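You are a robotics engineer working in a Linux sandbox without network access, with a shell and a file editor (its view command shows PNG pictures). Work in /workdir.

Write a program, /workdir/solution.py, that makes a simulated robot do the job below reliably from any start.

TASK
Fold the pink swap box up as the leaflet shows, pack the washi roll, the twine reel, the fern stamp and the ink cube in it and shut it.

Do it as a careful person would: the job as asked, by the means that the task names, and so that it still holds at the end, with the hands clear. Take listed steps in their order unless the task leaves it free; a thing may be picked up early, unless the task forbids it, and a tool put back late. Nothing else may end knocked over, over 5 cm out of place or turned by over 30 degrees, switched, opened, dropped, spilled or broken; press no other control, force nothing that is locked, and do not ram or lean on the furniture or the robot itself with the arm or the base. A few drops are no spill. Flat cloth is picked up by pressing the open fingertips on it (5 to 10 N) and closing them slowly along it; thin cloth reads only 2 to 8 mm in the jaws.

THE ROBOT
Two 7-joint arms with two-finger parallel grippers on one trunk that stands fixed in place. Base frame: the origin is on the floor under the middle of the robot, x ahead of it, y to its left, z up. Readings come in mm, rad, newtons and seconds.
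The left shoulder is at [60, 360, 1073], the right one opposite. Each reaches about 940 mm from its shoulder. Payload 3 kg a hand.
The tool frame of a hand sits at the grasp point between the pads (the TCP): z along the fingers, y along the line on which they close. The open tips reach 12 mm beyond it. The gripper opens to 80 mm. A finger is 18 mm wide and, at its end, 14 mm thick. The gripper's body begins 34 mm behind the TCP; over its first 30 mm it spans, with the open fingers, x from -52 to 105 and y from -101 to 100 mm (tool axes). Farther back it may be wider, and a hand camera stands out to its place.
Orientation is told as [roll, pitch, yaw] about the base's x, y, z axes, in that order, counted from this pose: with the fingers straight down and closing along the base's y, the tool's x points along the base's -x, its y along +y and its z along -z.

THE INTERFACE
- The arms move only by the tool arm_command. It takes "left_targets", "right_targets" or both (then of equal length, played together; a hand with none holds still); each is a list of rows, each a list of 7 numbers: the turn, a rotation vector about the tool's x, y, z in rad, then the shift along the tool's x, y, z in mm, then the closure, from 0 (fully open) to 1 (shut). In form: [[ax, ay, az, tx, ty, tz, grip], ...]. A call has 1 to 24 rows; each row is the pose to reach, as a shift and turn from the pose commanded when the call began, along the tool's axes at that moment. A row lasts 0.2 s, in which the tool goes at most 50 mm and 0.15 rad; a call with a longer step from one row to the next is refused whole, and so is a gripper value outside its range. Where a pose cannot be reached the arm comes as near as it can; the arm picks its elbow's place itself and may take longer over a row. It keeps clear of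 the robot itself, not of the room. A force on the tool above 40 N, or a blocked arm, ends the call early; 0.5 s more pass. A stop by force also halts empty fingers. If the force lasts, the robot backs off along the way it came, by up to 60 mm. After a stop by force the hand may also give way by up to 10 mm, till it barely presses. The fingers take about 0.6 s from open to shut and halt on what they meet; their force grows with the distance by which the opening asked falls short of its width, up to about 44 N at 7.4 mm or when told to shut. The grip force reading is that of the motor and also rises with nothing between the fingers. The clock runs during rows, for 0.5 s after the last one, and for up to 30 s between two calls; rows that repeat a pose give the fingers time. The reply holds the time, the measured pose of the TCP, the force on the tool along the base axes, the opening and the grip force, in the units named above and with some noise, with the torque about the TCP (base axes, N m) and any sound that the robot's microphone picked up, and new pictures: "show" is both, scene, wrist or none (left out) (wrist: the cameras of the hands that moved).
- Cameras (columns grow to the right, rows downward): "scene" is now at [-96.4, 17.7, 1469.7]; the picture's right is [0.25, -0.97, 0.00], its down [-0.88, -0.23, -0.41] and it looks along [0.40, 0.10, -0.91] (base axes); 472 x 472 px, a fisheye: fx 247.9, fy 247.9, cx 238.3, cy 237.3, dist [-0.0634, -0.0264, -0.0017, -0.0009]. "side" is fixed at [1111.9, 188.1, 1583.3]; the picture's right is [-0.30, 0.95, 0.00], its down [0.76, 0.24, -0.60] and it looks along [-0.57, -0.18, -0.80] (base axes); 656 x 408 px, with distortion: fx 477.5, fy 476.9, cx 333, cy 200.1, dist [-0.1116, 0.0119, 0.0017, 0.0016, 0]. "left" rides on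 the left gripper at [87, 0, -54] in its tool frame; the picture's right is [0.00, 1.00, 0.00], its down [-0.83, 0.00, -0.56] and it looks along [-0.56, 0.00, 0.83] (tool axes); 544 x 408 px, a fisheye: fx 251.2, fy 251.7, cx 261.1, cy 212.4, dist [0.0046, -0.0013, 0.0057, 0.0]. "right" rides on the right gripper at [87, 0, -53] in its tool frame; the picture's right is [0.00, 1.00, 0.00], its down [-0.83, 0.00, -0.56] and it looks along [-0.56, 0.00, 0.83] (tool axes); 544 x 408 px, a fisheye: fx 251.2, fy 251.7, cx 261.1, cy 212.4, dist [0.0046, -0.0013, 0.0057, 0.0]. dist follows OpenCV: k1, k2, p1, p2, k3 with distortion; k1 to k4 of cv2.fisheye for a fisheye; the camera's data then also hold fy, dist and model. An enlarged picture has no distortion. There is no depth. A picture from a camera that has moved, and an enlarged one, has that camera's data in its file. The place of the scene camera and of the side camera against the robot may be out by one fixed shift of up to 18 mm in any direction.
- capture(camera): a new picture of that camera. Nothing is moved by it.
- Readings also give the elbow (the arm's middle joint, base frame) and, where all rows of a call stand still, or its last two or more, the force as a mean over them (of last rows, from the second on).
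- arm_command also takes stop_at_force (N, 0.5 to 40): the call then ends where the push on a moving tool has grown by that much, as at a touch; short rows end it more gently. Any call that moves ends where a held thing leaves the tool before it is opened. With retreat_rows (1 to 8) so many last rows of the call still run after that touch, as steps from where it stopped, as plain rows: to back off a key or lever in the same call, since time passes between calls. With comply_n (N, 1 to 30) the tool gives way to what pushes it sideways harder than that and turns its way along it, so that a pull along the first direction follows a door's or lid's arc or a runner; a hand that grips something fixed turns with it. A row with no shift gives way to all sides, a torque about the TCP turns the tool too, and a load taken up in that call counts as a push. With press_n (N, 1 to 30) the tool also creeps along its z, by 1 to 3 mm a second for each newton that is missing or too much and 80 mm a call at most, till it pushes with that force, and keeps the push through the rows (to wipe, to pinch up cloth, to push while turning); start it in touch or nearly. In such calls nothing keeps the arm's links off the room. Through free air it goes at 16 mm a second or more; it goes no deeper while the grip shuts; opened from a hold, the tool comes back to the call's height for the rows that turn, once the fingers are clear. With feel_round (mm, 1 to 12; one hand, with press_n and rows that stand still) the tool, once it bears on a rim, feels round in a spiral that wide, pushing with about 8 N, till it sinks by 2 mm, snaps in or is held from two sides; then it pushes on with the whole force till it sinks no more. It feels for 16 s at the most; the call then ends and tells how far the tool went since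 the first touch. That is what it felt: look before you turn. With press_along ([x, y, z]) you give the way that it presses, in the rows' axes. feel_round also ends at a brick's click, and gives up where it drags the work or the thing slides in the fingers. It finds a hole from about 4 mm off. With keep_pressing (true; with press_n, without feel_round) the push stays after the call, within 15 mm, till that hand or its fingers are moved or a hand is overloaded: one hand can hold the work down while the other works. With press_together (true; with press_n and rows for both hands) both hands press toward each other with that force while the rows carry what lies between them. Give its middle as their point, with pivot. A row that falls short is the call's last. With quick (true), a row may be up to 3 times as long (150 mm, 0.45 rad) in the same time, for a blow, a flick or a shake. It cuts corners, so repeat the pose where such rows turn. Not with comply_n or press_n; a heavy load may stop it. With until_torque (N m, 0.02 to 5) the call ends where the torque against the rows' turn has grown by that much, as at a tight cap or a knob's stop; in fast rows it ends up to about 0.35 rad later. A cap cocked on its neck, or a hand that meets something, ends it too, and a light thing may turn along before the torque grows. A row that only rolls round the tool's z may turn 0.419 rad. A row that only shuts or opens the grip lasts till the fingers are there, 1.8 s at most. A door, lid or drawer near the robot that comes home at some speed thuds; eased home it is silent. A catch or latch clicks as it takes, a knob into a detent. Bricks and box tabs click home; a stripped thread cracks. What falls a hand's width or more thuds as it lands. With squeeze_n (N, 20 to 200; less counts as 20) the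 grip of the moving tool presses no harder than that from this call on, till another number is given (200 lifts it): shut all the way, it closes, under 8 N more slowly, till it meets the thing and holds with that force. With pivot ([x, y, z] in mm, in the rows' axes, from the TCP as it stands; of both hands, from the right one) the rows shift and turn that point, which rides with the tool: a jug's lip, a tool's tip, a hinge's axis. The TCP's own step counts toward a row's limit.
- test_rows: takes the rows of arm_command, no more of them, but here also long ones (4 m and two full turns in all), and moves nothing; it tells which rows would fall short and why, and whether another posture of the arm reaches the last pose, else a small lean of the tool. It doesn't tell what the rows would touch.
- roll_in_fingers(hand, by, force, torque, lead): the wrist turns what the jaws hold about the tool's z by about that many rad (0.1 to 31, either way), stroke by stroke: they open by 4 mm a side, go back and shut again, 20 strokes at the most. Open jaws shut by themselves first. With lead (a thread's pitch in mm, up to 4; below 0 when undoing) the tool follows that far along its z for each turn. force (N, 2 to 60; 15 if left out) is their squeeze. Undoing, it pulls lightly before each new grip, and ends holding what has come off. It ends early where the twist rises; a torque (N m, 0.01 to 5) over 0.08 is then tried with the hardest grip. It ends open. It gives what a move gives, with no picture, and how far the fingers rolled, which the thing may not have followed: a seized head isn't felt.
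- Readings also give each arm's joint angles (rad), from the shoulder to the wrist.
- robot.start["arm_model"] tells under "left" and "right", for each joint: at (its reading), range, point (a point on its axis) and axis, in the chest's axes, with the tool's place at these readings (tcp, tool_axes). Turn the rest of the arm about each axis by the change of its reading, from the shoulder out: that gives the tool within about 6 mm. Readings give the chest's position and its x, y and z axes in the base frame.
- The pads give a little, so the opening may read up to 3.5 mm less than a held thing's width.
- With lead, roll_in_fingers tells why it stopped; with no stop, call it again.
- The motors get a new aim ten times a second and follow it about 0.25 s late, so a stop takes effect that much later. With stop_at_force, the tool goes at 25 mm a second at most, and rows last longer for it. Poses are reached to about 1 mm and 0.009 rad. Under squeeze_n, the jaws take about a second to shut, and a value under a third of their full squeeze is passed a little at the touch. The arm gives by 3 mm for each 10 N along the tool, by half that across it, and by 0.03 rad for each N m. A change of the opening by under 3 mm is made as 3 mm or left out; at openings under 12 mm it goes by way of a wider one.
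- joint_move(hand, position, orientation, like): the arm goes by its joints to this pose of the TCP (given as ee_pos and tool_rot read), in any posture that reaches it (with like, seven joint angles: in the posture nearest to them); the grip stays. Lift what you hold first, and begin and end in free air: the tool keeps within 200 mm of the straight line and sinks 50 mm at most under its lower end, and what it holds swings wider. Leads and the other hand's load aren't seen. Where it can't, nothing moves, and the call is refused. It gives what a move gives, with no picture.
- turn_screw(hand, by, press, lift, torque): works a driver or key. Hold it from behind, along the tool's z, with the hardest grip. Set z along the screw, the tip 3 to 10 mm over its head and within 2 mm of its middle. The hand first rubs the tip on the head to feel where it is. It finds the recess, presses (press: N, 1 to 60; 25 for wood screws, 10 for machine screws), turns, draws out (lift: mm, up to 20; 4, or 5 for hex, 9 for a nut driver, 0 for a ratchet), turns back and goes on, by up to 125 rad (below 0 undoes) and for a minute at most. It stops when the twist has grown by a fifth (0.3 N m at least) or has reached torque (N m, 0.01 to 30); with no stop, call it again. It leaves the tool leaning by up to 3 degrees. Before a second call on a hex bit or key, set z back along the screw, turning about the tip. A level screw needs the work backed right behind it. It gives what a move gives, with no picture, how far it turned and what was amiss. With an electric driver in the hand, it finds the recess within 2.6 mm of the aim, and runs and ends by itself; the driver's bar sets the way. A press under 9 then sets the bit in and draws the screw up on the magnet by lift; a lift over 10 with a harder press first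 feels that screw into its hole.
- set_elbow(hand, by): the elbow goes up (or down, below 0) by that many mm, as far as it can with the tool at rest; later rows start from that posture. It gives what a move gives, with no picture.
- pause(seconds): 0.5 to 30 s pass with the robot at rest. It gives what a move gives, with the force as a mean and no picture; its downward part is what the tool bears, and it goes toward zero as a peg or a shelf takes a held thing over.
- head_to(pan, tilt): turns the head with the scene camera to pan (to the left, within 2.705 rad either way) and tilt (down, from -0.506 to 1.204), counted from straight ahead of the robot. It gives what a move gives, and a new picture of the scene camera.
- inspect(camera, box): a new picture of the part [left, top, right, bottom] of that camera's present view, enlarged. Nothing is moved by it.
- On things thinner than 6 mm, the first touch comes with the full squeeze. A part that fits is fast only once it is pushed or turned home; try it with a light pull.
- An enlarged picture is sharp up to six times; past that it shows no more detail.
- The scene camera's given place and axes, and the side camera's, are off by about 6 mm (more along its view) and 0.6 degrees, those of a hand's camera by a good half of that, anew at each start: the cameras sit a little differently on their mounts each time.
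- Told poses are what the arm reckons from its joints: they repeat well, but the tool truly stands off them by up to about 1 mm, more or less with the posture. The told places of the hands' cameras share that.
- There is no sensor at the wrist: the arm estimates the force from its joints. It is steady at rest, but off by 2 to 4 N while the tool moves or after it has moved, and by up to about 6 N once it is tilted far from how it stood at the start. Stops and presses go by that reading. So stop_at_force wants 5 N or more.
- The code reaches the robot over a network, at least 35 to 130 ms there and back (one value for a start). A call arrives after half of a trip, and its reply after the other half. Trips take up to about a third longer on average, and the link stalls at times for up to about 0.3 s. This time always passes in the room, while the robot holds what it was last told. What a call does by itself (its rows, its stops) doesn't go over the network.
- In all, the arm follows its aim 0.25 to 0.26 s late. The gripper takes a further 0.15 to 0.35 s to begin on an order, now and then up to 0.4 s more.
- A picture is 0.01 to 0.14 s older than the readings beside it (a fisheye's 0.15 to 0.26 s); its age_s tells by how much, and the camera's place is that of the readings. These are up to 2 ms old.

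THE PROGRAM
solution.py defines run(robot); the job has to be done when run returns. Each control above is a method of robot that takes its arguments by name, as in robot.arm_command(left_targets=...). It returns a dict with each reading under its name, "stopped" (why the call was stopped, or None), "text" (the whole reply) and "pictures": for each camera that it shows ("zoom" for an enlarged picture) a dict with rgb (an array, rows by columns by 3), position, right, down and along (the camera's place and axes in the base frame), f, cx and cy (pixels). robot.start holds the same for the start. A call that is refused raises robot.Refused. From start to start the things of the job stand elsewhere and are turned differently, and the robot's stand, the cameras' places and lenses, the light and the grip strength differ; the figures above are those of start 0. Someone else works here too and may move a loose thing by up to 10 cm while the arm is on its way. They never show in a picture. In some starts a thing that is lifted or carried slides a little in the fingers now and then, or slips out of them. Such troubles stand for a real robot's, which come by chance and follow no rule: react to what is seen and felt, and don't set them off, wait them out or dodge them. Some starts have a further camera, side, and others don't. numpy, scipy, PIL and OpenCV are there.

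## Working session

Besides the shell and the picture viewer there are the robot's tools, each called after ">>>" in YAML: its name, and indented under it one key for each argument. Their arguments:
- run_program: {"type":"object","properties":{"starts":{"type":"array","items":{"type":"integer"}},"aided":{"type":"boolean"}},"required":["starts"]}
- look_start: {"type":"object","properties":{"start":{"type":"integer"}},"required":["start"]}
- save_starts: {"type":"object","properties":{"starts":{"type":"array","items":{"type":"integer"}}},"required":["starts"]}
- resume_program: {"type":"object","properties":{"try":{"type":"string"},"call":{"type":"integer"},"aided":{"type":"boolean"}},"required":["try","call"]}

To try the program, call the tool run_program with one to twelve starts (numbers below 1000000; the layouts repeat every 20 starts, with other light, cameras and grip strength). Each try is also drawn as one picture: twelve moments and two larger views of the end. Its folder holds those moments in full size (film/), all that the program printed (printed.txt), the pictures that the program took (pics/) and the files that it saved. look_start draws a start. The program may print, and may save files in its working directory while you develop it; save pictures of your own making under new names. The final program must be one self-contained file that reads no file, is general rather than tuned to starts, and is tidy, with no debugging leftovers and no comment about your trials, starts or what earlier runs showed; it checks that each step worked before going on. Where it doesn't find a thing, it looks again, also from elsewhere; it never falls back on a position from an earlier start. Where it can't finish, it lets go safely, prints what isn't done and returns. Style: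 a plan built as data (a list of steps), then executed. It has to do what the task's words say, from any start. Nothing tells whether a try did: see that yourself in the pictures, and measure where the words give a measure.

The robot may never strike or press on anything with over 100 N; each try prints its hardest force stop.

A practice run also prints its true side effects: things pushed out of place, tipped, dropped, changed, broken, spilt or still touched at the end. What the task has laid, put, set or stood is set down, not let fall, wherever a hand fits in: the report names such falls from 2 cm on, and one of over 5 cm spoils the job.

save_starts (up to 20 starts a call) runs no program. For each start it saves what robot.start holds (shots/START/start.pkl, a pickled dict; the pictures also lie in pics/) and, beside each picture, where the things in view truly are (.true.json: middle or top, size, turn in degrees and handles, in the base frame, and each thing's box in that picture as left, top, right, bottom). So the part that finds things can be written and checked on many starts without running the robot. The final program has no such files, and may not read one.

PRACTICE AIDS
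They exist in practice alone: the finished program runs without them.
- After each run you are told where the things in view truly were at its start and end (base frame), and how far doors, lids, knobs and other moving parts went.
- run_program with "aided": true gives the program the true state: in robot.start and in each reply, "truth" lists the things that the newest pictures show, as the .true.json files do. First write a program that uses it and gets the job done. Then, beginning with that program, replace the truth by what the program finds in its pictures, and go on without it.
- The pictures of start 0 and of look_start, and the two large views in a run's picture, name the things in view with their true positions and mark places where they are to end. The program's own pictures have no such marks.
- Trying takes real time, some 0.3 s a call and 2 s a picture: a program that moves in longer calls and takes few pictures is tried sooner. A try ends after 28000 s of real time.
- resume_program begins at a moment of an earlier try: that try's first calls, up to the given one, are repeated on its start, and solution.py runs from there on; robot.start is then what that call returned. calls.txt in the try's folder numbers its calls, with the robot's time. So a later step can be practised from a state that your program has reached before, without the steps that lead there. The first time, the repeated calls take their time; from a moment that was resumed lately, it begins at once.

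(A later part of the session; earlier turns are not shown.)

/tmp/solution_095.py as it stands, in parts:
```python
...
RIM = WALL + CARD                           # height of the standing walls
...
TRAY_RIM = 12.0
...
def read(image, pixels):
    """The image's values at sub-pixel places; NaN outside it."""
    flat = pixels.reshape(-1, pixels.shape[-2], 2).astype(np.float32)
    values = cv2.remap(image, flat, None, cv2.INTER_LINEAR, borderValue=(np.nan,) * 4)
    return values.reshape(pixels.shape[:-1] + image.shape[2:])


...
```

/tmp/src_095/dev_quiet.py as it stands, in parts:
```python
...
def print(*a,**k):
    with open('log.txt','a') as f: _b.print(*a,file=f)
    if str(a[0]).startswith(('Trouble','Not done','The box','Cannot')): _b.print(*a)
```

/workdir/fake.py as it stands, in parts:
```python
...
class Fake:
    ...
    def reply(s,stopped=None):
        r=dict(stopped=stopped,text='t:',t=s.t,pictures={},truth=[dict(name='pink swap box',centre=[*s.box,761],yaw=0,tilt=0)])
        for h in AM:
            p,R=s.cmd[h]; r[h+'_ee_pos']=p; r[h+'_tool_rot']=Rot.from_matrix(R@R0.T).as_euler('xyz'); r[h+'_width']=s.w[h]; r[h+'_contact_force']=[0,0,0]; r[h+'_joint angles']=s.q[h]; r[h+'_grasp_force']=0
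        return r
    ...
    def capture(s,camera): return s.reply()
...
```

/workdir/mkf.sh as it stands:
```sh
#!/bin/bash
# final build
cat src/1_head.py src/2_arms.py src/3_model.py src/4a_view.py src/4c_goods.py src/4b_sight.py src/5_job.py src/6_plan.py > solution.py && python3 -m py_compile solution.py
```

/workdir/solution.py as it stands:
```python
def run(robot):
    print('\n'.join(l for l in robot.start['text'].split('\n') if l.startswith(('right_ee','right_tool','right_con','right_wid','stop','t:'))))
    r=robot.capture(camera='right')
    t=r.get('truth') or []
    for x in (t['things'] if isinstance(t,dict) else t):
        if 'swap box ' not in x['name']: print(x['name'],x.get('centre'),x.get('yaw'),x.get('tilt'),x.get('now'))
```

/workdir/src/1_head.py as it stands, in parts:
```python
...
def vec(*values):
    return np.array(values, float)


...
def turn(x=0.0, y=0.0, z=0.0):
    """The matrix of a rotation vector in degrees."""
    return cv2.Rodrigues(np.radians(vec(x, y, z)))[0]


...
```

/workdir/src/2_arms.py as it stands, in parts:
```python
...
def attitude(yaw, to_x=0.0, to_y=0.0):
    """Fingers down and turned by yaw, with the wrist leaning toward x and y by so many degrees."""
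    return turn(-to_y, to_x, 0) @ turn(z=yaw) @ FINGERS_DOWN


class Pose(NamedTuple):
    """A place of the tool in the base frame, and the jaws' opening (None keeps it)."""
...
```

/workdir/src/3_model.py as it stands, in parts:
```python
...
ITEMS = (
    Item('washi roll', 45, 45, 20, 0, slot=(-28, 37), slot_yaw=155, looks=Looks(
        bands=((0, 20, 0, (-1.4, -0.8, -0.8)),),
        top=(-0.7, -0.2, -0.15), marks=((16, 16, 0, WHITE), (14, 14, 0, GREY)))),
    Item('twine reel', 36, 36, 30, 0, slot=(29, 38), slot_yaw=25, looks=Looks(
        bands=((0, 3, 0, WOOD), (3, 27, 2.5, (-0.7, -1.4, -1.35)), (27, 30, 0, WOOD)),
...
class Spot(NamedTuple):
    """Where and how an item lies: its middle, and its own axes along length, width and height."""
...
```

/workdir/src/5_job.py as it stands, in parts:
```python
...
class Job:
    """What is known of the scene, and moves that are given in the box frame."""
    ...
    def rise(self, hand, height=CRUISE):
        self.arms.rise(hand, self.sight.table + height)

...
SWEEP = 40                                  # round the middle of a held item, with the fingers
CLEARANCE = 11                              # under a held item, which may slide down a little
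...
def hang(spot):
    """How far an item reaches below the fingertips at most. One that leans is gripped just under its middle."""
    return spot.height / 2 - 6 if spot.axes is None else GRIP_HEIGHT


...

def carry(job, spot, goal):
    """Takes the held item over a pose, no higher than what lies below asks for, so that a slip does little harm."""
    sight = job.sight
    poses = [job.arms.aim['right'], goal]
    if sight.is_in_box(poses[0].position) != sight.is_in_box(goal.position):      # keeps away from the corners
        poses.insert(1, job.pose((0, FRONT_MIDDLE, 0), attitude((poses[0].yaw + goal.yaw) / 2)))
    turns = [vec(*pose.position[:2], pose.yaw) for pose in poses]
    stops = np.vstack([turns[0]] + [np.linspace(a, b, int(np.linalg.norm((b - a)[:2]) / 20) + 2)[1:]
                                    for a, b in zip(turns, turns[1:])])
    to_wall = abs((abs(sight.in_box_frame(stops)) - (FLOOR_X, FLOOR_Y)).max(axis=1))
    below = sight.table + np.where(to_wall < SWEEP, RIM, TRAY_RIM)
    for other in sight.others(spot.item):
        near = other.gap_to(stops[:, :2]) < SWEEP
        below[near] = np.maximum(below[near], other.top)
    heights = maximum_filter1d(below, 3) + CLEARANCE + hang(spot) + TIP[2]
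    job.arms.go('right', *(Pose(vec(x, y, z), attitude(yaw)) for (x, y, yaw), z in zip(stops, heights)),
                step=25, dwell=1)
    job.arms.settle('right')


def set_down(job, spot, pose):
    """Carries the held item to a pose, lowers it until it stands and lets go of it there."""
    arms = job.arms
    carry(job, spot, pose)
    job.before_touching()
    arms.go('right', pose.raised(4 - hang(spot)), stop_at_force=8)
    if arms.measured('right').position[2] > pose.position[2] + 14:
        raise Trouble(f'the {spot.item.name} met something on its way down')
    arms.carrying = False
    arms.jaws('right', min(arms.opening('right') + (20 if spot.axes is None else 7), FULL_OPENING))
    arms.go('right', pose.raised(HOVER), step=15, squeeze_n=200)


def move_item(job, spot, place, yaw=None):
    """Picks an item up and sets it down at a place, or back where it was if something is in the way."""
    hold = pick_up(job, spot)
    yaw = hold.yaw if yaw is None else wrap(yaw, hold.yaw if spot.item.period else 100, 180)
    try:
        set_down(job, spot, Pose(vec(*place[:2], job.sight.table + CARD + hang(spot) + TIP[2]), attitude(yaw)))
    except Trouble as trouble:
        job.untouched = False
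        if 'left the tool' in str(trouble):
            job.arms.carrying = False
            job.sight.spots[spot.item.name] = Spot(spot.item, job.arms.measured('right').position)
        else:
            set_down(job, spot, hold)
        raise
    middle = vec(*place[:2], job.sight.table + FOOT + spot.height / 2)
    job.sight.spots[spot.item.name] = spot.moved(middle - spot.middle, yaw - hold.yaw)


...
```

```bash
cd /workdir && python3 - <<'E'
p='src/5_job.py'; s=open(p).read()
def rep(a,b):
    global s
    assert s.count(a)==1,a
    s=s.replace(a,b)
rep('''def carry(job, spot, goal):
''','''def carry(job, spot, goal, ground):
''')
rep('''    below = sight.table + np.where(to_wall < SWEEP, RIM, TRAY_RIM)
''','''    below = sight.table + np.maximum(RIM * (to_wall < SWEEP), ground)
''')
rep('''def set_down(job, spot, pose):
    """Carries the held item to a pose, lowers it until it stands and lets go of it there."""
    arms = job.arms
    carry(job, spot, pose)
''','''def set_down(job, spot, pose, ground=TRAY_RIM):
    """Carries the held item over ground of this height to a pose, lowers it until it stands and lets go of it."""
    arms = job.arms
    carry(job, spot, pose, ground)
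''')
rep('''        else:
            set_down(job, spot, hold)
''','''        else:
            job.rise('right', RIM + 2 * CLEARANCE + hang(spot))
            set_down(job, spot, hold, RIM + CLEARANCE)      # the walls may stand anywhere by now
''')
open(p,'w').write(s)
E
grep -n "carry(job" src/dev_drop.py | head; ./mkf.sh && diff solution.py /tmp/solution_095.py; awk 'length>120' solution.py | wc -l
```

```text
7:def carry(job,spot,goal):
41:    def carry(job,spot,goal):
1607c1607
< def carry(job, spot, goal, ground):
---
> def carry(job, spot, goal):
1617c1617
<     below = sight.table + np.maximum(RIM * (to_wall < SWEEP), ground)
---
>     below = sight.table + np.where(to_wall < SWEEP, RIM, TRAY_RIM)
1627,1628c1627,1628
< def set_down(job, spot, pose, ground=TRAY_RIM):
<     """Carries the held item over ground of this height to a pose, lowers it until it stands and lets go of it."""
---
> def set_down(job, spot, pose):
>     """Carries the held item to a pose, lowers it until it stands and lets go of it there."""
1630c1630
<     carry(job, spot, pose, ground)
---
>     carry(job, spot, pose)
1652,1653c1652
<             job.rise('right', RIM + 2 * CLEARANCE + hang(spot))
<             set_down(job, spot, hold, RIM + CLEARANCE)      # the walls may stand anywhere by now
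---
>             set_down(job, spot, hold)
0
```

```bash
cd /workdir && ./mkf.sh && cat >> solution.py <<'E'

def things(r):
    t=r.get('truth') or []
    return {x['name']:x for x in (t['things'] if isinstance(t,dict) else t)}
def run(robot):
    job=Job(robot); s=job.sight; s.table=760.0; s.place=vec(583,59,0.3)
    T={'washi roll':([551,96,773],0),'twine reel':([612,97,778.5],0),'fern stamp':([599,-165,774.5],-100),'ink cube':([580,-243,774],-110)}
    s.spots={i.name:Spot(i,vec(*T[i.name][0]),turn(z=T[i.name][1])) for i in ITEMS}
    a=job.arms; a.aim['right']=a.aim['right']._replace(width=0); a.carrying=True; spot=s.spots['fern stamp']
    hold=Pose(vec(599.6,-164.8,785.5),attitude(79.6))
    try:
        job.rise('right', RIM + 2 * CLEARANCE + hang(spot))
        f=things(robot.capture(camera='right')).get('fern stamp',{}); print(f.get('centre'),f.get('tilt'),a.reply['right_ee_pos'],a.reply['right_width'])
        set_down(job, spot, hold, RIM + CLEARANCE)
    except Trouble as t: print(t)
    f=things(robot.capture(camera='right')).get('fern stamp',{}); print(f.get('centre'),f.get('tilt'))
E
```

```text
(no output)
```

>>> resume_program:
  try: "095_start498868"
  call: 514
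  aided: true

```text
start 498868: the program ran to its end; ended at 894 s after 7 calls; force stops 0; side effects: none; picture: runs/106_start498868/film.png
truly, at the start (base frame, mm): pink swap box middle [650.0, 86.0, 761.0], turned -2.0 degrees; washi roll middle [677.0, -186.0, 774.0], turned -105.0 degrees; pink swap box inside top [650.0, 88.0, 763.0], turned -2.0 degrees; twine reel middle [657.0, -263.0, 779.0], turned -105.0 degrees; fern stamp middle [600.0, -166.0, 775.0], turned -101.0 degrees; ink cube middle [580.0, -243.0, 774.0], turned -110.0 degrees; pink swap box back wall middle [654.0, 187.0, 761.0], turned to -0.0 degrees (shut 90.0, open 0.0); pink swap box left back ear middle [559.0, 190.0, 761.0], turned to 0.0 degrees (shut 90.0, open 0.0); pink swap box left side middle [555.0, 90.0, 761.0], turned to 0.0 degrees (shut 90.0, open 0.0); cream goods tray middle [629.0, -214.0, 766.0], turned -105.0 degrees; pink swap box right back ear middle [749.0, 183.0, 761.0], turned to 0.0 degrees (shut 90.0, open 0.0); pink swap box right side middle [746.0, 83.0, 761.0], turned to 0.0 degrees (shut 90.0, open 0.0); pink swap box lid middle [658.0, 283.0, 761.0], turned to 0.0 degrees (shut 90.0, open 0.0); box leaflet middle [865.0, 250.0, 883.0], turned -90.0 degrees; pink swap box left lid wing middle [572.0, 289.0, 761.0], turned to 0.0 degrees (shut 90.0, open 0.0); pink swap box front wall middle [646.0, -14.0, 761.0], turned to -0.0 degrees (shut 90.0, open 0.0)
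truly, at the end (base frame, mm): pink swap box middle [628.0, 130.0, 761.0], turned -8.0 degrees; washi roll middle [602.0, 170.0, 773.0], turned -48.0 degrees; pink swap box inside top [629.0, 131.0, 763.0], turned -8.0 degrees; twine reel middle [663.0, 163.0, 778.0], turned -177.0 degrees; fern stamp middle [593.0, -166.0, 775.0], turned -101.0 degrees; ink cube middle [568.0, -215.0, 774.0], turned -114.0 degrees; cream goods tray middle [619.0, -189.0, 766.0], turned -109.0 degrees; pink swap box left lid wing middle [577.0, 332.0, 799.0], turned to 54.2 degrees (shut 90.0, open 0.0); pink swap box lid flap middle [665.0, 386.0, 820.0], turned to 97.4 degrees (shut 90.0, open 0.0); pink swap box lid middle [655.0, 321.0, 786.0], turned to 6.5 degrees (shut 90.0, open 0.0); pink swap box left back ear middle [590.0, 212.0, 783.0], turned to 89.0 degrees (shut 90.0, open 0.0); pink swap box back wall middle [642.0, 229.0, 764.0], turned to 7.9 degrees (shut 90.0, open 0.0); pink swap box right lid wing middle [733.0, 310.0, 800.0], turned to 56.8 degrees (shut 90.0, open 0.0); pink swap box right back ear middle [689.0, 199.0, 783.0], turned to 86.9 degrees (shut 90.0, open 0.0); pink swap box left side middle [555.0, 140.0, 783.0], turned to 89.1 degrees (shut 90.0, open 0.0); pink swap box wall top middle [618.0, 54.0, 805.0], turned to 87.6 degrees (shut 90.0, open 0.0)
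truly, parts that move: pink swap box back wall turns from 90 (shut) to 0 (open) degrees: -0 at the start, -0 to 7.9 on the way, 7.9 at the end; pink swap box left back ear turns from 90 (shut) to 0 (open) degrees: 0 at the start, 0 to 89 on the way, 89 at the end; pink swap box left side turns from 90 (shut) to 0 (open) degrees: 0 at the start, 0 to 89.1 on the way, 89.1 at the end; pink swap box right back ear turns from 90 (shut) to 0 (open) degrees: 0 at the start, 0 to 86.9 on the way, 86.9 at the end; pink swap box right side turns from 90 (shut) to 0 (open) degrees: 0 at the start, 0 to 89.1 on the way, 89.1 at the end; pink swap box lid turns from 90 (shut) to 0 (open) degrees: 0 at the start, 0 to 6.5 on the way, 6.5 at the end; pink swap box left lid wing turns from 90 (shut) to 0 (open) degrees: 0 at the start, 0 to 54.2 on the way, 54.2 at the end; pink swap box front wall turns from 90 (shut) to 0 (open) degrees: -0 at the start, -0 to 90.7 on the way, 89.3 at the end
[608.0, 37.0, 821.0] 31 [610.5, 37.5, 833.6] 38.3
[593.0, -166.0, 775.0] 0
```

```bash
cd /workdir && ./mkf.sh && cp solution.py /tmp/solution_107.py && rm -rf /tmp/src_107 && cp -r src /tmp/src_107
```

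```text
(no output)
```

>>> run_program:
  starts: [520010,531131,542252,553373,564494,575515,586636,597757,608878,619999]

```text
start 520010: the program ran to its end; ended at 1082 s after 609 calls; force stops 0; side effects: none; picture: runs/107_start520010/film.png
truly, at the start (base frame, mm): pink swap box middle [712.0, 87.0, 761.0], turned 12.0 degrees; washi roll middle [663.0, -209.0, 774.0], turned -5.0 degrees; pink swap box inside top [712.0, 89.0, 763.0], turned 12.0 degrees; twine reel middle [742.0, -216.0, 779.0], turned -5.0 degrees; fern stamp middle [656.0, -289.0, 775.0], turned -1.0 degrees; ink cube middle [736.0, -295.0, 774.0], turned -10.0 degrees; pink swap box left back ear middle [599.0, 166.0, 761.0], turned to 0.0 degrees (shut 90.0, open 0.0); pink swap box left side middle [619.0, 68.0, 761.0], turned to 0.0 degrees (shut 90.0, open 0.0); pink swap box left lid wing middle [588.0, 265.0, 761.0], turned to 0.0 degrees (shut 90.0, open 0.0); pink swap box back wall middle [692.0, 186.0, 761.0], turned to -0.0 degrees (shut 90.0, open 0.0); pink swap box left front ear middle [639.0, -33.0, 761.0], turned to -0.0 degrees (shut 90.0, open 0.0); pink swap box lid middle [673.0, 280.0, 761.0], turned to 0.0 degrees (shut 90.0, open 0.0); cream goods tray middle [699.0, -252.0, 766.0], turned -5.0 degrees; pink swap box front wall middle [733.0, -11.0, 761.0], turned to -0.0 degrees (shut 90.0, open 0.0); pink swap box wall top middle [738.0, -36.0, 761.0], turned to 0.0 degrees (shut 90.0, open 0.0); pink swap box right back ear middle [785.0, 205.0, 761.0], turned to 0.0 degrees (shut 90.0, open 0.0)
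truly, at the end (base frame, mm): pink swap box middle [636.0, 138.0, 761.0], turned -4.0 degrees; washi roll middle [609.0, 176.0, 773.0], turned 56.0 degrees; pink swap box inside top [636.0, 140.0, 763.0], turned -4.0 degrees; twine reel middle [669.0, 174.0, 778.0], turned -73.0 degrees; fern stamp middle [664.0, 110.0, 774.0], turned -3.0 degrees; ink cube middle [605.0, 117.0, 773.0], turned -94.0 degrees; pink swap box wall top middle [631.0, 63.0, 804.0], turned to 90.9 degrees (shut 90.0, open 0.0); pink swap box front wall middle [630.0, 59.0, 783.0], turned to 89.3 degrees (shut 90.0, open 0.0); pink swap box inner wall middle [631.0, 66.0, 783.0], turned to 88.2 degrees (shut 90.0, open 0.0); pink swap box right front ear middle [678.0, 59.0, 783.0], turned to 89.5 degrees (shut 90.0, open 0.0); pink swap box left front ear middle [584.0, 66.0, 783.0], turned to 89.5 degrees (shut 90.0, open 0.0); pink swap box lid flap middle [631.0, 74.0, 781.0], turned to 102.7 degrees (shut 90.0, open 0.0); pink swap box lid middle [636.0, 143.0, 801.0], turned to 92.4 degrees (shut 90.0, open 0.0); pink swap box back wall middle [641.0, 217.0, 783.0], turned to 90.6 degrees (shut 90.0, open 0.0); pink swap box right back ear middle [691.0, 210.0, 783.0], turned to 90.0 degrees (shut 90.0, open 0.0); pink swap box left back ear middle [592.0, 217.0, 783.0], turned to 90.0 degrees (shut 90.0, open 0.0)
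truly, parts that move: pink swap box left back ear turns from 90 (shut) to 0 (open) degrees: 0 at the start, -12.5 to 151.5 on the way, 90 at the end; pink swap box left side turns from 90 (shut) to 0 (open) degrees: 0 at the start, 0 to 140.4 on the way, 89.4 at the end; pink swap box left lid wing turns from 90 (shut) to 0 (open) degrees: 0 at the start, 0 to 107.7 on the way, 87.4 at the end; pink swap box back wall turns from 90 (shut) to 0 (open) degrees: -0 at the start, -1.1 to 90.6 on the way, 90.6 at the end; pink swap box left front ear turns from 90 (shut) to 0 (open) degrees: -0 at the start, -12.6 to 150.1 on the way, 89.5 at the end; pink swap box lid turns from 90 (shut) to 0 (open) degrees: 0 at the start, -0.4 to 92.4 on the way, 92.4 at the end; pink swap box front wall turns from 90 (shut) to 0 (open) degrees: -0 at the start, -0 to 90.7 on the way, 89.3 at the end; pink swap box wall top turns from 90 (shut) to 0 (open) degrees: 0 at the start, 0 to 97.1 on the way, 90.9 at the end
The box is folded, packed and shut.

start 531131: the program ran to its end; ended at 1162 s after 677 calls; force stops 0; side effects: none; picture: runs/107_start531131/film.png
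truly, at the start (base frame, mm): pink swap box middle [555.0, 222.0, 761.0], turned -7.0 degrees; washi roll middle [569.0, -139.0, 774.0], turned -112.0 degrees; pink swap box inside top [555.0, 223.0, 763.0], turned -7.0 degrees; twine reel middle [538.0, -213.0, 779.0], turned -112.0 degrees; fern stamp middle [495.0, -108.0, 775.0], turned -108.0 degrees; ink cube middle [464.0, -182.0, 774.0], turned -117.0 degrees; box leaflet middle [755.0, 238.0, 883.0], turned -90.0 degrees; pink swap box front wall middle [542.0, 122.0, 761.0], turned to -0.0 degrees (shut 90.0, open 0.0); pink swap box right side middle [649.0, 210.0, 761.0], turned to 0.0 degrees (shut 90.0, open 0.0); pink swap box right front ear middle [636.0, 108.0, 761.0], turned to -0.0 degrees (shut 90.0, open 0.0); pink swap box wall top middle [539.0, 97.0, 761.0], turned to 0.0 degrees (shut 90.0, open 0.0); pink swap box inner wall middle [536.0, 72.0, 761.0], turned to 0.0 degrees (shut 90.0, open 0.0); pink swap box left side middle [460.0, 233.0, 761.0], turned to 0.0 degrees (shut 90.0, open 0.0); pink swap box left front ear middle [447.0, 131.0, 761.0], turned to -0.0 degrees (shut 90.0, open 0.0); pink swap box back wall middle [567.0, 322.0, 761.0], turned to -0.0 degrees (shut 90.0, open 0.0); cream goods tray middle [517.0, -161.0, 766.0], turned -112.0 degrees
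truly, at the end (base frame, mm): pink swap box middle [522.0, 139.0, 761.0], turned -3.0 degrees; washi roll middle [494.0, 178.0, 773.0], turned -50.0 degrees; pink swap box inside top [522.0, 141.0, 763.0], turned -3.0 degrees; twine reel middle [555.0, 175.0, 778.0], turned 179.0 degrees; fern stamp middle [549.0, 111.0, 774.0], turned 176.0 degrees; ink cube middle [489.0, 117.0, 773.0], turned 177.0 degrees; pink swap box wall top middle [517.0, 63.0, 804.0], turned to 90.8 degrees (shut 90.0, open 0.0); pink swap box front wall middle [517.0, 60.0, 783.0], turned to 89.3 degrees (shut 90.0, open 0.0); pink swap box inner wall middle [517.0, 67.0, 783.0], turned to 88.3 degrees (shut 90.0, open 0.0); pink swap box right front ear middle [564.0, 60.0, 783.0], turned to 89.5 degrees (shut 90.0, open 0.0); pink swap box left front ear middle [470.0, 66.0, 783.0], turned to 89.5 degrees (shut 90.0, open 0.0); pink swap box lid flap middle [518.0, 75.0, 781.0], turned to 102.5 degrees (shut 90.0, open 0.0); cream goods tray middle [517.0, -161.0, 766.0], turned -112.0 degrees; pink swap box lid middle [522.0, 144.0, 801.0], turned to 92.3 degrees (shut 90.0, open 0.0); pink swap box back wall middle [527.0, 218.0, 783.0], turned to 90.6 degrees (shut 90.0, open 0.0); pink swap box left back ear middle [477.0, 218.0, 783.0], turned to 90.0 degrees (shut 90.0, open 0.0)
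truly, parts that move: pink swap box front wall turns from 90 (shut) to 0 (open) degrees: -0 at the start, -0 to 90.7 on the way, 89.3 at the end; pink swap box right side turns from 90 (shut) to 0 (open) degrees: 0 at the start, 0 to 139.6 on the way, 89.4 at the end; pink swap box right front ear turns from 90 (shut) to 0 (open) degrees: -0 at the start, -10.9 to 150.2 on the way, 89.5 at the end; pink swap box wall top turns from 90 (shut) to 0 (open) degrees: 0 at the start, 0 to 97 on the way, 90.8 at the end; pink swap box inner wall turns from 90 (shut) to 0 (open) degrees: 0 at the start, 0 to 107.9 on the way, 88.3 at the end; pink swap box left side turns from 90 (shut) to 0 (open) degrees: 0 at the start, 0 to 139.5 on the way, 89.4 at the end; pink swap box left front ear turns from 90 (shut) to 0 (open) degrees: -0 at the start, -10.8 to 152.7 on the way, 89.5 at the end; pink swap box back wall turns from 90 (shut) to 0 (open) degrees: -0 at the start, -1.1 to 90.6 on the way, 90.6 at the end
The box is folded, packed and shut.

start 542252: the program ran to its end; ended at 1186 s after 663 calls; force stops 0; side effects: none; picture: runs/107_start542252/film.png
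truly, at the start (base frame, mm): pink swap box middle [612.0, 49.0, 761.0], turned -1.0 degrees; washi roll middle [563.0, -224.0, 774.0], turned -5.0 degrees; pink swap box inside top [612.0, 51.0, 763.0], turned -1.0 degrees; twine reel middle [643.0, -230.0, 779.0], turned -5.0 degrees; fern stamp middle [557.0, -304.0, 775.0], turned -1.0 degrees; ink cube middle [636.0, -310.0, 774.0], turned -10.0 degrees; cream goods tray middle [600.0, -267.0, 766.0], turned -5.0 degrees; pink swap box left side middle [516.0, 51.0, 761.0], turned to 0.0 degrees (shut 90.0, open 0.0); pink swap box left back ear middle [519.0, 151.0, 761.0], turned to 0.0 degrees (shut 90.0, open 0.0); pink swap box left front ear middle [514.0, -52.0, 761.0], turned to -0.0 degrees (shut 90.0, open 0.0); journal cover middle [832.0, -285.0, 799.0], turned to -0.0 degrees (shut 0.0, open 192.0); pink swap box back wall middle [614.0, 150.0, 761.0], turned to -0.0 degrees (shut 90.0, open 0.0); pink swap box left lid wing middle [531.0, 250.0, 761.0], turned to 0.0 degrees (shut 90.0, open 0.0); brown junk journal middle [838.0, -292.0, 779.0], turned -102.0 degrees; pink swap box front wall middle [609.0, -52.0, 761.0], turned to -0.0 degrees (shut 90.0, open 0.0); pink swap box wall top middle [609.0, -77.0, 761.0], turned to 0.0 degrees (shut 90.0, open 0.0)
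truly, at the end (base frame, mm): pink swap box middle [536.0, 140.0, 761.0], turned -3.0 degrees; washi roll middle [510.0, 179.0, 773.0], turned 57.0 degrees; pink swap box inside top [536.0, 141.0, 763.0], turned -3.0 degrees; twine reel middle [568.0, 178.0, 778.0], turned -73.0 degrees; fern stamp middle [564.0, 114.0, 774.0], turned -2.0 degrees; ink cube middle [505.0, 119.0, 773.0], turned -94.0 degrees; pink swap box wall top middle [532.0, 64.0, 805.0], turned to 90.4 degrees (shut 90.0, open 0.0); pink swap box front wall middle [532.0, 60.0, 783.0], turned to 89.3 degrees (shut 90.0, open 0.0); pink swap box inner wall middle [532.0, 68.0, 783.0], turned to 88.7 degrees (shut 90.0, open 0.0); pink swap box lid flap middle [532.0, 73.0, 783.0], turned to 96.5 degrees (shut 90.0, open 0.0); pink swap box right front ear middle [579.0, 61.0, 783.0], turned to 89.5 degrees (shut 90.0, open 0.0); pink swap box left front ear middle [485.0, 66.0, 783.0], turned to 89.5 degrees (shut 90.0, open 0.0); pink swap box lid middle [536.0, 144.0, 802.0], turned to 91.2 degrees (shut 90.0, open 0.0); pink swap box back wall middle [540.0, 218.0, 783.0], turned to 90.6 degrees (shut 90.0, open 0.0); pink swap box left back ear middle [490.0, 218.0, 783.0], turned to 90.0 degrees (shut 90.0, open 0.0); pink swap box right back ear middle [589.0, 213.0, 783.0], turned to 90.0 degrees (shut 90.0, open 0.0)
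truly, parts that move: pink swap box left side turns from 90 (shut) to 0 (open) degrees: 0 at the start, 0 to 140.1 on the way, 89.2 at the end; pink swap box left back ear turns from 90 (shut) to 0 (open) degrees: 0 at the start, -11.9 to 150 on the way, 90 at the end; pink swap box left front ear turns from 90 (shut) to 0 (open) degrees: -0 at the start, -12 to 151.8 on the way, 89.5 at the end; journal cover turns from 0 (shut) to 192 (open) degrees: -0 at the start, -0 to -0 on the way, -0 at the end; pink swap box back wall turns from 90 (shut) to 0 (open) degrees: -0 at the start, -1.1 to 90.6 on the way, 90.6 at the end; pink swap box left lid wing turns from 90 (shut) to 0 (open) degrees: 0 at the start, 0 to 104.5 on the way, 87.4 at the end; pink swap box front wall turns from 90 (shut) to 0 (open) degrees: -0 at the start, -0 to 90.9 on the way, 89.3 at the end; pink swap box wall top turns from 90 (shut) to 0 (open) degrees: 0 at the start, 0 to 97 on the way, 90.4 at the end
The box is folded, packed and shut.

start 553373: the program ran to its end; ended at 1167 s after 703 calls; force stops 0; side effects: none; picture: runs/107_start553373/film.png
truly, at the start (base frame, mm): pink swap box middle [495.0, 162.0, 761.0], turned 5.0 degrees; washi roll middle [521.0, -100.0, 774.0], turned -93.0 degrees; pink swap box inside top [495.0, 164.0, 763.0], turned 5.0 degrees; twine reel middle [517.0, -180.0, 779.0], turned -93.0 degrees; fern stamp middle [441.0, -96.0, 775.0], turned -89.0 degrees; ink cube middle [437.0, -176.0, 774.0], turned -98.0 degrees; box leaflet middle [715.0, 250.0, 883.0], turned -90.0 degrees; pink swap box right side middle [590.0, 171.0, 761.0], turned to 0.0 degrees (shut 90.0, open 0.0); pink swap box right front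 ear middle [599.0, 68.0, 761.0], turned to -0.0 degrees (shut 90.0, open 0.0); pink swap box right back ear middle [581.0, 271.0, 761.0], turned to 0.0 degrees (shut 90.0, open 0.0); pink swap box front wall middle [504.0, 62.0, 761.0], turned to -0.0 degrees (shut 90.0, open 0.0); pink swap box wall top middle [506.0, 37.0, 761.0], turned to 0.0 degrees (shut 90.0, open 0.0); pink swap box back wall middle [486.0, 263.0, 761.0], turned to -0.0 degrees (shut 90.0, open 0.0); pink swap box inner wall middle [508.0, 13.0, 761.0], turned to 0.0 degrees (shut 90.0, open 0.0); pink swap box right lid wing middle [563.0, 368.0, 761.0], turned to 0.0 degrees (shut 90.0, open 0.0); pink swap box left side middle [399.0, 154.0, 761.0], turned to 0.0 degrees (shut 90.0, open 0.0)
truly, at the end (base frame, mm): pink swap box middle [486.0, 138.0, 761.0], turned -4.0 degrees; washi roll middle [456.0, 177.0, 773.0], turned -34.0 degrees; pink swap box inside top [486.0, 139.0, 763.0], turned -4.0 degrees; twine reel middle [518.0, 173.0, 778.0], turned -164.0 degrees; fern stamp middle [508.0, 110.0, 774.0], turned -5.0 degrees; ink cube middle [452.0, 116.0, 773.0], turned 175.0 degrees; pink swap box wall top middle [480.0, 62.0, 804.0], turned to 91.7 degrees (shut 90.0, open 0.0); pink swap box front wall middle [480.0, 58.0, 783.0], turned to 89.3 degrees (shut 90.0, open 0.0); pink swap box inner wall middle [480.0, 66.0, 783.0], turned to 87.4 degrees (shut 90.0, open 0.0); pink swap box left front ear middle [433.0, 65.0, 783.0], turned to 89.5 degrees (shut 90.0, open 0.0); pink swap box right front ear middle [527.0, 58.0, 783.0], turned to 89.5 degrees (shut 90.0, open 0.0); pink swap box lid flap middle [481.0, 73.0, 781.0], turned to 102.6 degrees (shut 90.0, open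 0.0); cream goods tray middle [478.0, -138.0, 766.0], turned -93.0 degrees; pink swap box lid middle [486.0, 142.0, 801.0], turned to 92.0 degrees (shut 90.0, open 0.0); pink swap box back wall middle [492.0, 216.0, 783.0], turned to 90.6 degrees (shut 90.0, open 0.0); pink swap box left back ear middle [442.0, 217.0, 783.0], turned to 90.0 degrees (shut 90.0, open 0.0)
truly, parts that move: pink swap box right side turns from 90 (shut) to 0 (open) degrees: 0 at the start, 0 to 141.1 on the way, 89.3 at the end; pink swap box right front ear turns from 90 (shut) to 0 (open) degrees: -0 at the start, -14.2 to 149.5 on the way, 89.5 at the end; pink swap box right back ear turns from 90 (shut) to 0 (open) degrees: 0 at the start, -14.1 to 151.8 on the way, 90 at the end; pink swap box front wall turns from 90 (shut) to 0 (open) degrees: -0 at the start, -0 to 90.7 on the way, 89.3 at the end; pink swap box wall top turns from 90 (shut) to 0 (open) degrees: 0 at the start, 0 to 98 on the way, 91.7 at the end; pink swap box back wall turns from 90 (shut) to 0 (open) degrees: -0 at the start, -1.1 to 90.6 on the way, 90.6 at the end; pink swap box inner wall turns from 90 (shut) to 0 (open) degrees: 0 at the start, 0 to 108.6 on the way, 87.4 at the end; pink swap box right lid wing turns from 90 (shut) to 0 (open) degrees: 0 at the start, 0 to 102.6 on the way, 87.4 at the end
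The box is folded, packed and shut.

start 564494: the program ran to its end; ended at 1148 s after 657 calls; force stops 0; side effects: none; picture: runs/107_start564494/film.png
truly, at the start (base frame, mm): pink swap box middle [599.0, 263.0, 761.0], turned -5.0 degrees; washi roll middle [631.0, -8.0, 774.0], turned -92.0 degrees; pink swap box inside top [599.0, 265.0, 763.0], turned -5.0 degrees; twine reel middle [628.0, -88.0, 779.0], turned -92.0 degrees; fern stamp middle [551.0, -5.0, 775.0], turned -88.0 degrees; ink cube middle [548.0, -85.0, 774.0], turned -97.0 degrees; cream goods tray middle [589.0, -46.0, 766.0], turned -92.0 degrees; pink swap box left side middle [504.0, 272.0, 761.0], turned to 0.0 degrees (shut 90.0, open 0.0); pink swap box left back ear middle [513.0, 371.0, 761.0], turned to 0.0 degrees (shut 90.0, open 0.0); pink swap box left front ear middle [495.0, 169.0, 761.0], turned to -0.0 degrees (shut 90.0, open 0.0); pink swap box front wall middle [590.0, 163.0, 761.0], turned to -0.0 degrees (shut 90.0, open 0.0); pink swap box back wall middle [608.0, 364.0, 761.0], turned to -0.0 degrees (shut 90.0, open 0.0); pink swap box wall top middle [588.0, 138.0, 761.0], turned to 0.0 degrees (shut 90.0, open 0.0); pink swap box right side middle [694.0, 255.0, 761.0], turned to 0.0 degrees (shut 90.0, open 0.0); pink swap box inner wall middle [585.0, 114.0, 761.0], turned to 0.0 degrees (shut 90.0, open 0.0); pink swap box right back ear middle [703.0, 354.0, 761.0], turned to 0.0 degrees (shut 90.0, open 0.0)
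truly, at the end (base frame, mm): pink swap box middle [535.0, 201.0, 761.0], turned -4.0 degrees; washi roll middle [507.0, 239.0, 773.0], turned -32.0 degrees; pink swap box inside top [535.0, 202.0, 763.0], turned -4.0 degrees; twine reel middle [569.0, 238.0, 778.0], turned -161.0 degrees; fern stamp middle [564.0, 171.0, 774.0], turned 177.0 degrees; ink cube middle [506.0, 178.0, 773.0], turned 176.0 degrees; pink swap box wall top middle [530.0, 125.0, 805.0], turned to 90.4 degrees (shut 90.0, open 0.0); pink swap box front wall middle [530.0, 121.0, 783.0], turned to 89.3 degrees (shut 90.0, open 0.0); pink swap box inner wall middle [531.0, 129.0, 783.0], turned to 88.7 degrees (shut 90.0, open 0.0); pink swap box left front ear middle [483.0, 128.0, 783.0], turned to 89.5 degrees (shut 90.0, open 0.0); pink swap box right front ear middle [578.0, 122.0, 783.0], turned to 89.5 degrees (shut 90.0, open 0.0); pink swap box lid flap middle [531.0, 136.0, 782.0], turned to 102.1 degrees (shut 90.0, open 0.0); cream goods tray middle [589.0, -46.0, 766.0], turned -92.0 degrees; pink swap box back wall middle [540.0, 279.0, 783.0], turned to 90.6 degrees (shut 90.0, open 0.0); pink swap box lid middle [536.0, 205.0, 801.0], turned to 91.8 degrees (shut 90.0, open 0.0); pink swap box left back ear middle [490.0, 279.0, 783.0], turned to 90.0 degrees (shut 90.0, open 0.0)
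truly, parts that move: pink swap box left side turns from 90 (shut) to 0 (open) degrees: 0 at the start, 0 to 139.6 on the way, 89.3 at the end; pink swap box left back ear turns from 90 (shut) to 0 (open) degrees: 0 at the start, -10.9 to 152.4 on the way, 90 at the end; pink swap box left front ear turns from 90 (shut) to 0 (open) degrees: -0 at the start, -10.9 to 150.3 on the way, 89.5 at the end; pink swap box front wall turns from 90 (shut) to 0 (open) degrees: -0 at the start, -0 to 90.7 on the way, 89.3 at the end; pink swap box back wall turns from 90 (shut) to 0 (open) degrees: -0 at the start, -1.1 to 90.6 on the way, 90.6 at the end; pink swap box wall top turns from 90 (shut) to 0 (open) degrees: 0 at the start, 0 to 98.2 on the way, 90.4 at the end; pink swap box right side turns from 90 (shut) to 0 (open) degrees: 0 at the start, 0 to 140.4 on the way, 89.3 at the end; pink swap box inner wall turns from 90 (shut) to 0 (open) degrees: 0 at the start, 0 to 106.2 on the way, 88.7 at the end
The box is folded, packed and shut.

start 575515: the program ran to its end; ended at 1056 s after 622 calls; force stops 0; side effects: none; picture: runs/107_start575515/film.png
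truly, at the start (base frame, mm): pink swap box middle [629.0, 235.0, 761.0], turned 2.0 degrees; washi roll middle [680.0, -1.0, 774.0], turned -92.0 degrees; pink swap box inside top [629.0, 237.0, 763.0], turned 2.0 degrees; twine reel middle [677.0, -81.0, 779.0], turned -92.0 degrees; fern stamp middle [600.0, 2.0, 775.0], turned -88.0 degrees; ink cube middle [597.0, -78.0, 774.0], turned -97.0 degrees; cream goods tray middle [638.0, -40.0, 766.0], turned -92.0 degrees; pink swap box left back ear middle [530.0, 332.0, 761.0], turned to 0.0 degrees (shut 90.0, open 0.0); pink swap box back wall middle [625.0, 336.0, 761.0], turned to -0.0 degrees (shut 90.0, open 0.0); pink swap box left side middle [533.0, 232.0, 761.0], turned to 0.0 degrees (shut 90.0, open 0.0); pink swap box left lid wing middle [535.0, 431.0, 761.0], turned to 0.0 degrees (shut 90.0, open 0.0); pink swap box lid middle [621.0, 431.0, 761.0], turned to 0.0 degrees (shut 90.0, open 0.0); pink swap box inner wall middle [634.0, 85.0, 761.0], turned to 0.0 degrees (shut 90.0, open 0.0); pink swap box right back ear middle [720.0, 339.0, 761.0], turned to 0.0 degrees (shut 90.0, open 0.0); pink swap box wall top middle [633.0, 110.0, 761.0], turned to 0.0 degrees (shut 90.0, open 0.0); pink swap box left front ear middle [537.0, 129.0, 761.0], turned to -0.0 degrees (shut 90.0, open 0.0)
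truly, at the end (base frame, mm): pink swap box middle [584.0, 208.0, 761.0], turned -4.0 degrees; washi roll middle [556.0, 247.0, 773.0], turned -31.0 degrees; pink swap box inside top [584.0, 210.0, 763.0], turned -4.0 degrees; twine reel middle [617.0, 246.0, 778.0], turned -161.0 degrees; fern stamp middle [609.0, 180.0, 774.0], turned -4.0 degrees; ink cube middle [553.0, 188.0, 773.0], turned 176.0 degrees; pink swap box wall top middle [579.0, 132.0, 805.0], turned to 90.2 degrees (shut 90.0, open 0.0); pink swap box front wall middle [578.0, 129.0, 783.0], turned to 89.3 degrees (shut 90.0, open 0.0); pink swap box inner wall middle [579.0, 136.0, 783.0], turned to 88.9 degrees (shut 90.0, open 0.0); pink swap box right front ear middle [626.0, 129.0, 783.0], turned to 89.5 degrees (shut 90.0, open 0.0); pink swap box lid flap middle [579.0, 142.0, 783.0], turned to 98.2 degrees (shut 90.0, open 0.0); pink swap box left front ear middle [532.0, 136.0, 783.0], turned to 89.5 degrees (shut 90.0, open 0.0); cream goods tray middle [638.0, -40.0, 766.0], turned -92.0 degrees; pink swap box lid middle [584.0, 213.0, 802.0], turned to 91.4 degrees (shut 90.0, open 0.0); pink swap box back wall middle [589.0, 287.0, 783.0], turned to 90.6 degrees (shut 90.0, open 0.0); pink swap box right back ear middle [639.0, 281.0, 783.0], turned to 90.0 degrees (shut 90.0, open 0.0)
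truly, parts that move: pink swap box left back ear turns from 90 (shut) to 0 (open) degrees: 0 at the start, -14.7 to 154.8 on the way, 90 at the end; pink swap box back wall turns from 90 (shut) to 0 (open) degrees: -0 at the start, -1.1 to 90.6 on the way, 90.6 at the end; pink swap box left side turns from 90 (shut) to 0 (open) degrees: 0 at the start, 0 to 141.4 on the way, 89.3 at the end; pink swap box left lid wing turns from 90 (shut) to 0 (open) degrees: 0 at the start, 0 to 109.8 on the way, 87.4 at the end; pink swap box lid turns from 90 (shut) to 0 (open) degrees: 0 at the start, -0.4 to 91.4 on the way, 91.4 at the end; pink swap box inner wall turns from 90 (shut) to 0 (open) degrees: 0 at the start, 0 to 109.7 on the way, 88.9 at the end; pink swap box right back ear turns from 90 (shut) to 0 (open) degrees: 0 at the start, -13.9 to 150.9 on the way, 90 at the end; pink swap box wall top turns from 90 (shut) to 0 (open) degrees: 0 at the start, 0 to 97.7 on the way, 90.2 at the end
The box is folded, packed and shut.

start 586636: the program ran to its end; ended at 1043 s after 620 calls; force stops 0; side effects: none; picture: runs/107_start586636/film.png
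truly, at the start (base frame, mm): pink swap box middle [589.0, 172.0, 761.0], turned 13.0 degrees; washi roll middle [621.0, -97.0, 774.0], turned -87.0 degrees; pink swap box inside top [588.0, 174.0, 763.0], turned 13.0 degrees; twine reel middle [625.0, -177.0, 779.0], turned -87.0 degrees; fern stamp middle [541.0, -100.0, 775.0], turned -83.0 degrees; ink cube middle [545.0, -180.0, 774.0], turned -92.0 degrees; pink swap box left side middle [495.0, 150.0, 761.0], turned to 0.0 degrees (shut 90.0, open 0.0); pink swap box left back ear middle [473.0, 248.0, 761.0], turned to 0.0 degrees (shut 90.0, open 0.0); pink swap box back wall middle [565.0, 270.0, 761.0], turned to -0.0 degrees (shut 90.0, open 0.0); pink swap box left front ear middle [519.0, 50.0, 761.0], turned to -0.0 degrees (shut 90.0, open 0.0); pink swap box left lid wing middle [459.0, 346.0, 761.0], turned to 0.0 degrees (shut 90.0, open 0.0); pink swap box front wall middle [612.0, 74.0, 761.0], turned to -0.0 degrees (shut 90.0, open 0.0); pink swap box lid middle [543.0, 363.0, 761.0], turned to 0.0 degrees (shut 90.0, open 0.0); pink swap box right side middle [682.0, 195.0, 761.0], turned to 0.0 degrees (shut 90.0, open 0.0); pink swap box right back ear middle [658.0, 292.0, 761.0], turned to 0.0 degrees (shut 90.0, open 0.0); cream goods tray middle [583.0, -138.0, 766.0], turned -87.0 degrees
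truly, at the end (base frame, mm): pink swap box middle [536.0, 139.0, 761.0], turned -5.0 degrees; washi roll middle [512.0, 177.0, 773.0], turned -27.0 degrees; pink swap box inside top [536.0, 141.0, 763.0], turned -5.0 degrees; twine reel middle [573.0, 174.0, 778.0], turned -157.0 degrees; fern stamp middle [564.0, 111.0, 774.0], turned -5.0 degrees; ink cube middle [507.0, 118.0, 773.0], turned 175.0 degrees; pink swap box wall top middle [529.0, 63.0, 805.0], turned to 90.2 degrees (shut 90.0, open 0.0); pink swap box front wall middle [529.0, 60.0, 783.0], turned to 89.3 degrees (shut 90.0, open 0.0); pink swap box inner wall middle [530.0, 67.0, 783.0], turned to 88.9 degrees (shut 90.0, open 0.0); pink swap box right front ear middle [576.0, 59.0, 783.0], turned to 89.5 degrees (shut 90.0, open 0.0); pink swap box lid flap middle [530.0, 72.0, 782.0], turned to 96.0 degrees (shut 90.0, open 0.0); pink swap box left front ear middle [482.0, 67.0, 783.0], turned to 89.5 degrees (shut 90.0, open 0.0); cream goods tray middle [583.0, -138.0, 766.0], turned -88.0 degrees; pink swap box lid middle [536.0, 144.0, 802.0], turned to 91.6 degrees (shut 90.0, open 0.0); pink swap box back wall middle [543.0, 218.0, 783.0], turned to 90.6 degrees (shut 90.0, open 0.0); pink swap box right back ear middle [592.0, 210.0, 783.0], turned to 90.0 degrees (shut 90.0, open 0.0)
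truly, parts that move: pink swap box left side turns from 90 (shut) to 0 (open) degrees: 0 at the start, 0 to 140.7 on the way, 89.3 at the end; pink swap box left back ear turns from 90 (shut) to 0 (open) degrees: 0 at the start, -13.2 to 150.3 on the way, 90 at the end; pink swap box back wall turns from 90 (shut) to 0 (open) degrees: -0 at the start, -1 to 90.6 on the way, 90.6 at the end; pink swap box left front ear turns from 90 (shut) to 0 (open) degrees: -0 at the start, -13.2 to 150.2 on the way, 89.5 at the end; pink swap box left lid wing turns from 90 (shut) to 0 (open) degrees: 0 at the start, -0.4 to 108.6 on the way, 87.4 at the end; pink swap box front wall turns from 90 (shut) to 0 (open) degrees: -0 at the start, -0 to 90.8 on the way, 89.3 at the end; pink swap box lid turns from 90 (shut) to 0 (open) degrees: 0 at the start, -0.4 to 91.6 on the way, 91.6 at the end; pink swap box right side turns from 90 (shut) to 0 (open) degrees: 0 at the start, 0 to 140.5 on the way, 89.3 at the end
The box is folded, packed and shut.

start 597757: the program ran to its end; ended at 1121 s after 666 calls; force stops 0; side effects: none; picture: runs/107_start597757/film.png
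truly, at the start (base frame, mm): pink swap box middle [586.0, 39.0, 761.0], turned 13.0 degrees; washi roll middle [596.0, -244.0, 774.0], turned -97.0 degrees; pink swap box inside top [586.0, 41.0, 763.0], turned 13.0 degrees; twine reel middle [587.0, -323.0, 779.0], turned -97.0 degrees; fern stamp middle [517.0, -235.0, 775.0], turned -93.0 degrees; ink cube middle [508.0, -314.0, 774.0], turned -102.0 degrees; pink swap box left side middle [493.0, 19.0, 761.0], turned to 0.0 degrees (shut 90.0, open 0.0); pink swap box left front ear middle [515.0, -82.0, 761.0], turned to -0.0 degrees (shut 90.0, open 0.0); pink swap box left back ear middle [471.0, 116.0, 761.0], turned to 0.0 degrees (shut 90.0, open 0.0); pink swap box front wall middle [608.0, -59.0, 761.0], turned to -0.0 degrees (shut 90.0, open 0.0); pink swap box wall top middle [613.0, -83.0, 761.0], turned to 0.0 degrees (shut 90.0, open 0.0); pink swap box back wall middle [564.0, 138.0, 761.0], turned to -0.0 degrees (shut 90.0, open 0.0); pink swap box inner wall middle [619.0, -107.0, 761.0], turned to 0.0 degrees (shut 90.0, open 0.0); cream goods tray middle [552.0, -279.0, 766.0], turned -97.0 degrees; pink swap box right side middle [679.0, 60.0, 761.0], turned to 0.0 degrees (shut 90.0, open 0.0); pink swap box left lid wing middle [459.0, 215.0, 761.0], turned to 0.0 degrees (shut 90.0, open 0.0)
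truly, at the end (base frame, mm): pink swap box middle [537.0, 139.0, 761.0], turned -5.0 degrees; washi roll middle [511.0, 177.0, 773.0], turned -36.0 degrees; pink swap box inside top [537.0, 141.0, 763.0], turned -5.0 degrees; twine reel middle [570.0, 174.0, 778.0], turned -167.0 degrees; fern stamp middle [564.0, 112.0, 774.0], turned 176.0 degrees; ink cube middle [506.0, 119.0, 773.0], turned 175.0 degrees; pink swap box wall top middle [530.0, 63.0, 805.0], turned to 90.4 degrees (shut 90.0, open 0.0); pink swap box front wall middle [530.0, 60.0, 783.0], turned to 89.3 degrees (shut 90.0, open 0.0); pink swap box inner wall middle [531.0, 67.0, 783.0], turned to 88.7 degrees (shut 90.0, open 0.0); pink swap box lid flap middle [531.0, 72.0, 782.0], turned to 95.3 degrees (shut 90.0, open 0.0); pink swap box right front ear middle [577.0, 59.0, 783.0], turned to 89.5 degrees (shut 90.0, open 0.0); pink swap box left front ear middle [483.0, 67.0, 783.0], turned to 89.5 degrees (shut 90.0, open 0.0); pink swap box lid middle [537.0, 143.0, 802.0], turned to 91.4 degrees (shut 90.0, open 0.0); pink swap box back wall middle [543.0, 217.0, 783.0], turned to 90.6 degrees (shut 90.0, open 0.0); pink swap box left back ear middle [493.0, 218.0, 783.0], turned to 90.0 degrees (shut 90.0, open 0.0); pink swap box right back ear middle [593.0, 210.0, 783.0], turned to 90.0 degrees (shut 90.0, open 0.0)
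truly, parts that move: pink swap box left side turns from 90 (shut) to 0 (open) degrees: 0 at the start, 0 to 139.3 on the way, 89.2 at the end; pink swap box left front ear turns from 90 (shut) to 0 (open) degrees: -0 at the start, -10.2 to 152.8 on the way, 89.5 at the end; pink swap box left back ear turns from 90 (shut) to 0 (open) degrees: 0 at the start, -10.2 to 150.4 on the way, 90 at the end; pink swap box front wall turns from 90 (shut) to 0 (open) degrees: -0 at the start, -0 to 91.1 on the way, 89.3 at the end; pink swap box wall top turns from 90 (shut) to 0 (open) degrees: 0 at the start, 0 to 98.2 on the way, 90.4 at the end; pink swap box back wall turns from 90 (shut) to 0 (open) degrees: -0 at the start, -1.1 to 90.6 on the way, 90.6 at the end; pink swap box inner wall turns from 90 (shut) to 0 (open) degrees: 0 at the start, 0 to 109.1 on the way, 88.7 at the end; pink swap box right side turns from 90 (shut) to 0 (open) degrees: 0 at the start, 0 to 140.7 on the way, 89.2 at the end
The box is folded, packed and shut.

start 608878: the program ran to its end; ended at 1077 s after 632 calls; force stops 1, the hardest at 40 N; side effects: none; picture: runs/107_start608878/film.png
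truly, at the start (base frame, mm): pink swap box middle [632.0, 141.0, 761.0], turned 10.0 degrees; washi roll middle [665.0, -103.0, 774.0], turned -90.0 degrees; pink swap box inside top [632.0, 142.0, 763.0], turned 10.0 degrees; twine reel middle [665.0, -183.0, 779.0], turned -90.0 degrees; fern stamp middle [585.0, -103.0, 775.0], turned -86.0 degrees; ink cube middle [585.0, -183.0, 774.0], turned -95.0 degrees; pink swap box back wall middle [615.0, 240.0, 761.0], turned to -0.0 degrees (shut 90.0, open 0.0); pink swap box left back ear middle [521.0, 223.0, 761.0], turned to 0.0 degrees (shut 90.0, open 0.0); pink swap box right back ear middle [709.0, 256.0, 761.0], turned to 0.0 degrees (shut 90.0, open 0.0); pink swap box left side middle [538.0, 125.0, 761.0], turned to 0.0 degrees (shut 90.0, open 0.0); pink swap box right side middle [727.0, 157.0, 761.0], turned to 0.0 degrees (shut 90.0, open 0.0); pink swap box lid middle [599.0, 334.0, 761.0], turned to 0.0 degrees (shut 90.0, open 0.0); box leaflet middle [865.0, 250.0, 883.0], turned -90.0 degrees; pink swap box left lid wing middle [514.0, 322.0, 761.0], turned to 0.0 degrees (shut 90.0, open 0.0); pink swap box front wall middle [649.0, 41.0, 761.0], turned to -0.0 degrees (shut 90.0, open 0.0); pink swap box right lid wing middle [683.0, 352.0, 761.0], turned to 0.0 degrees (shut 90.0, open 0.0)
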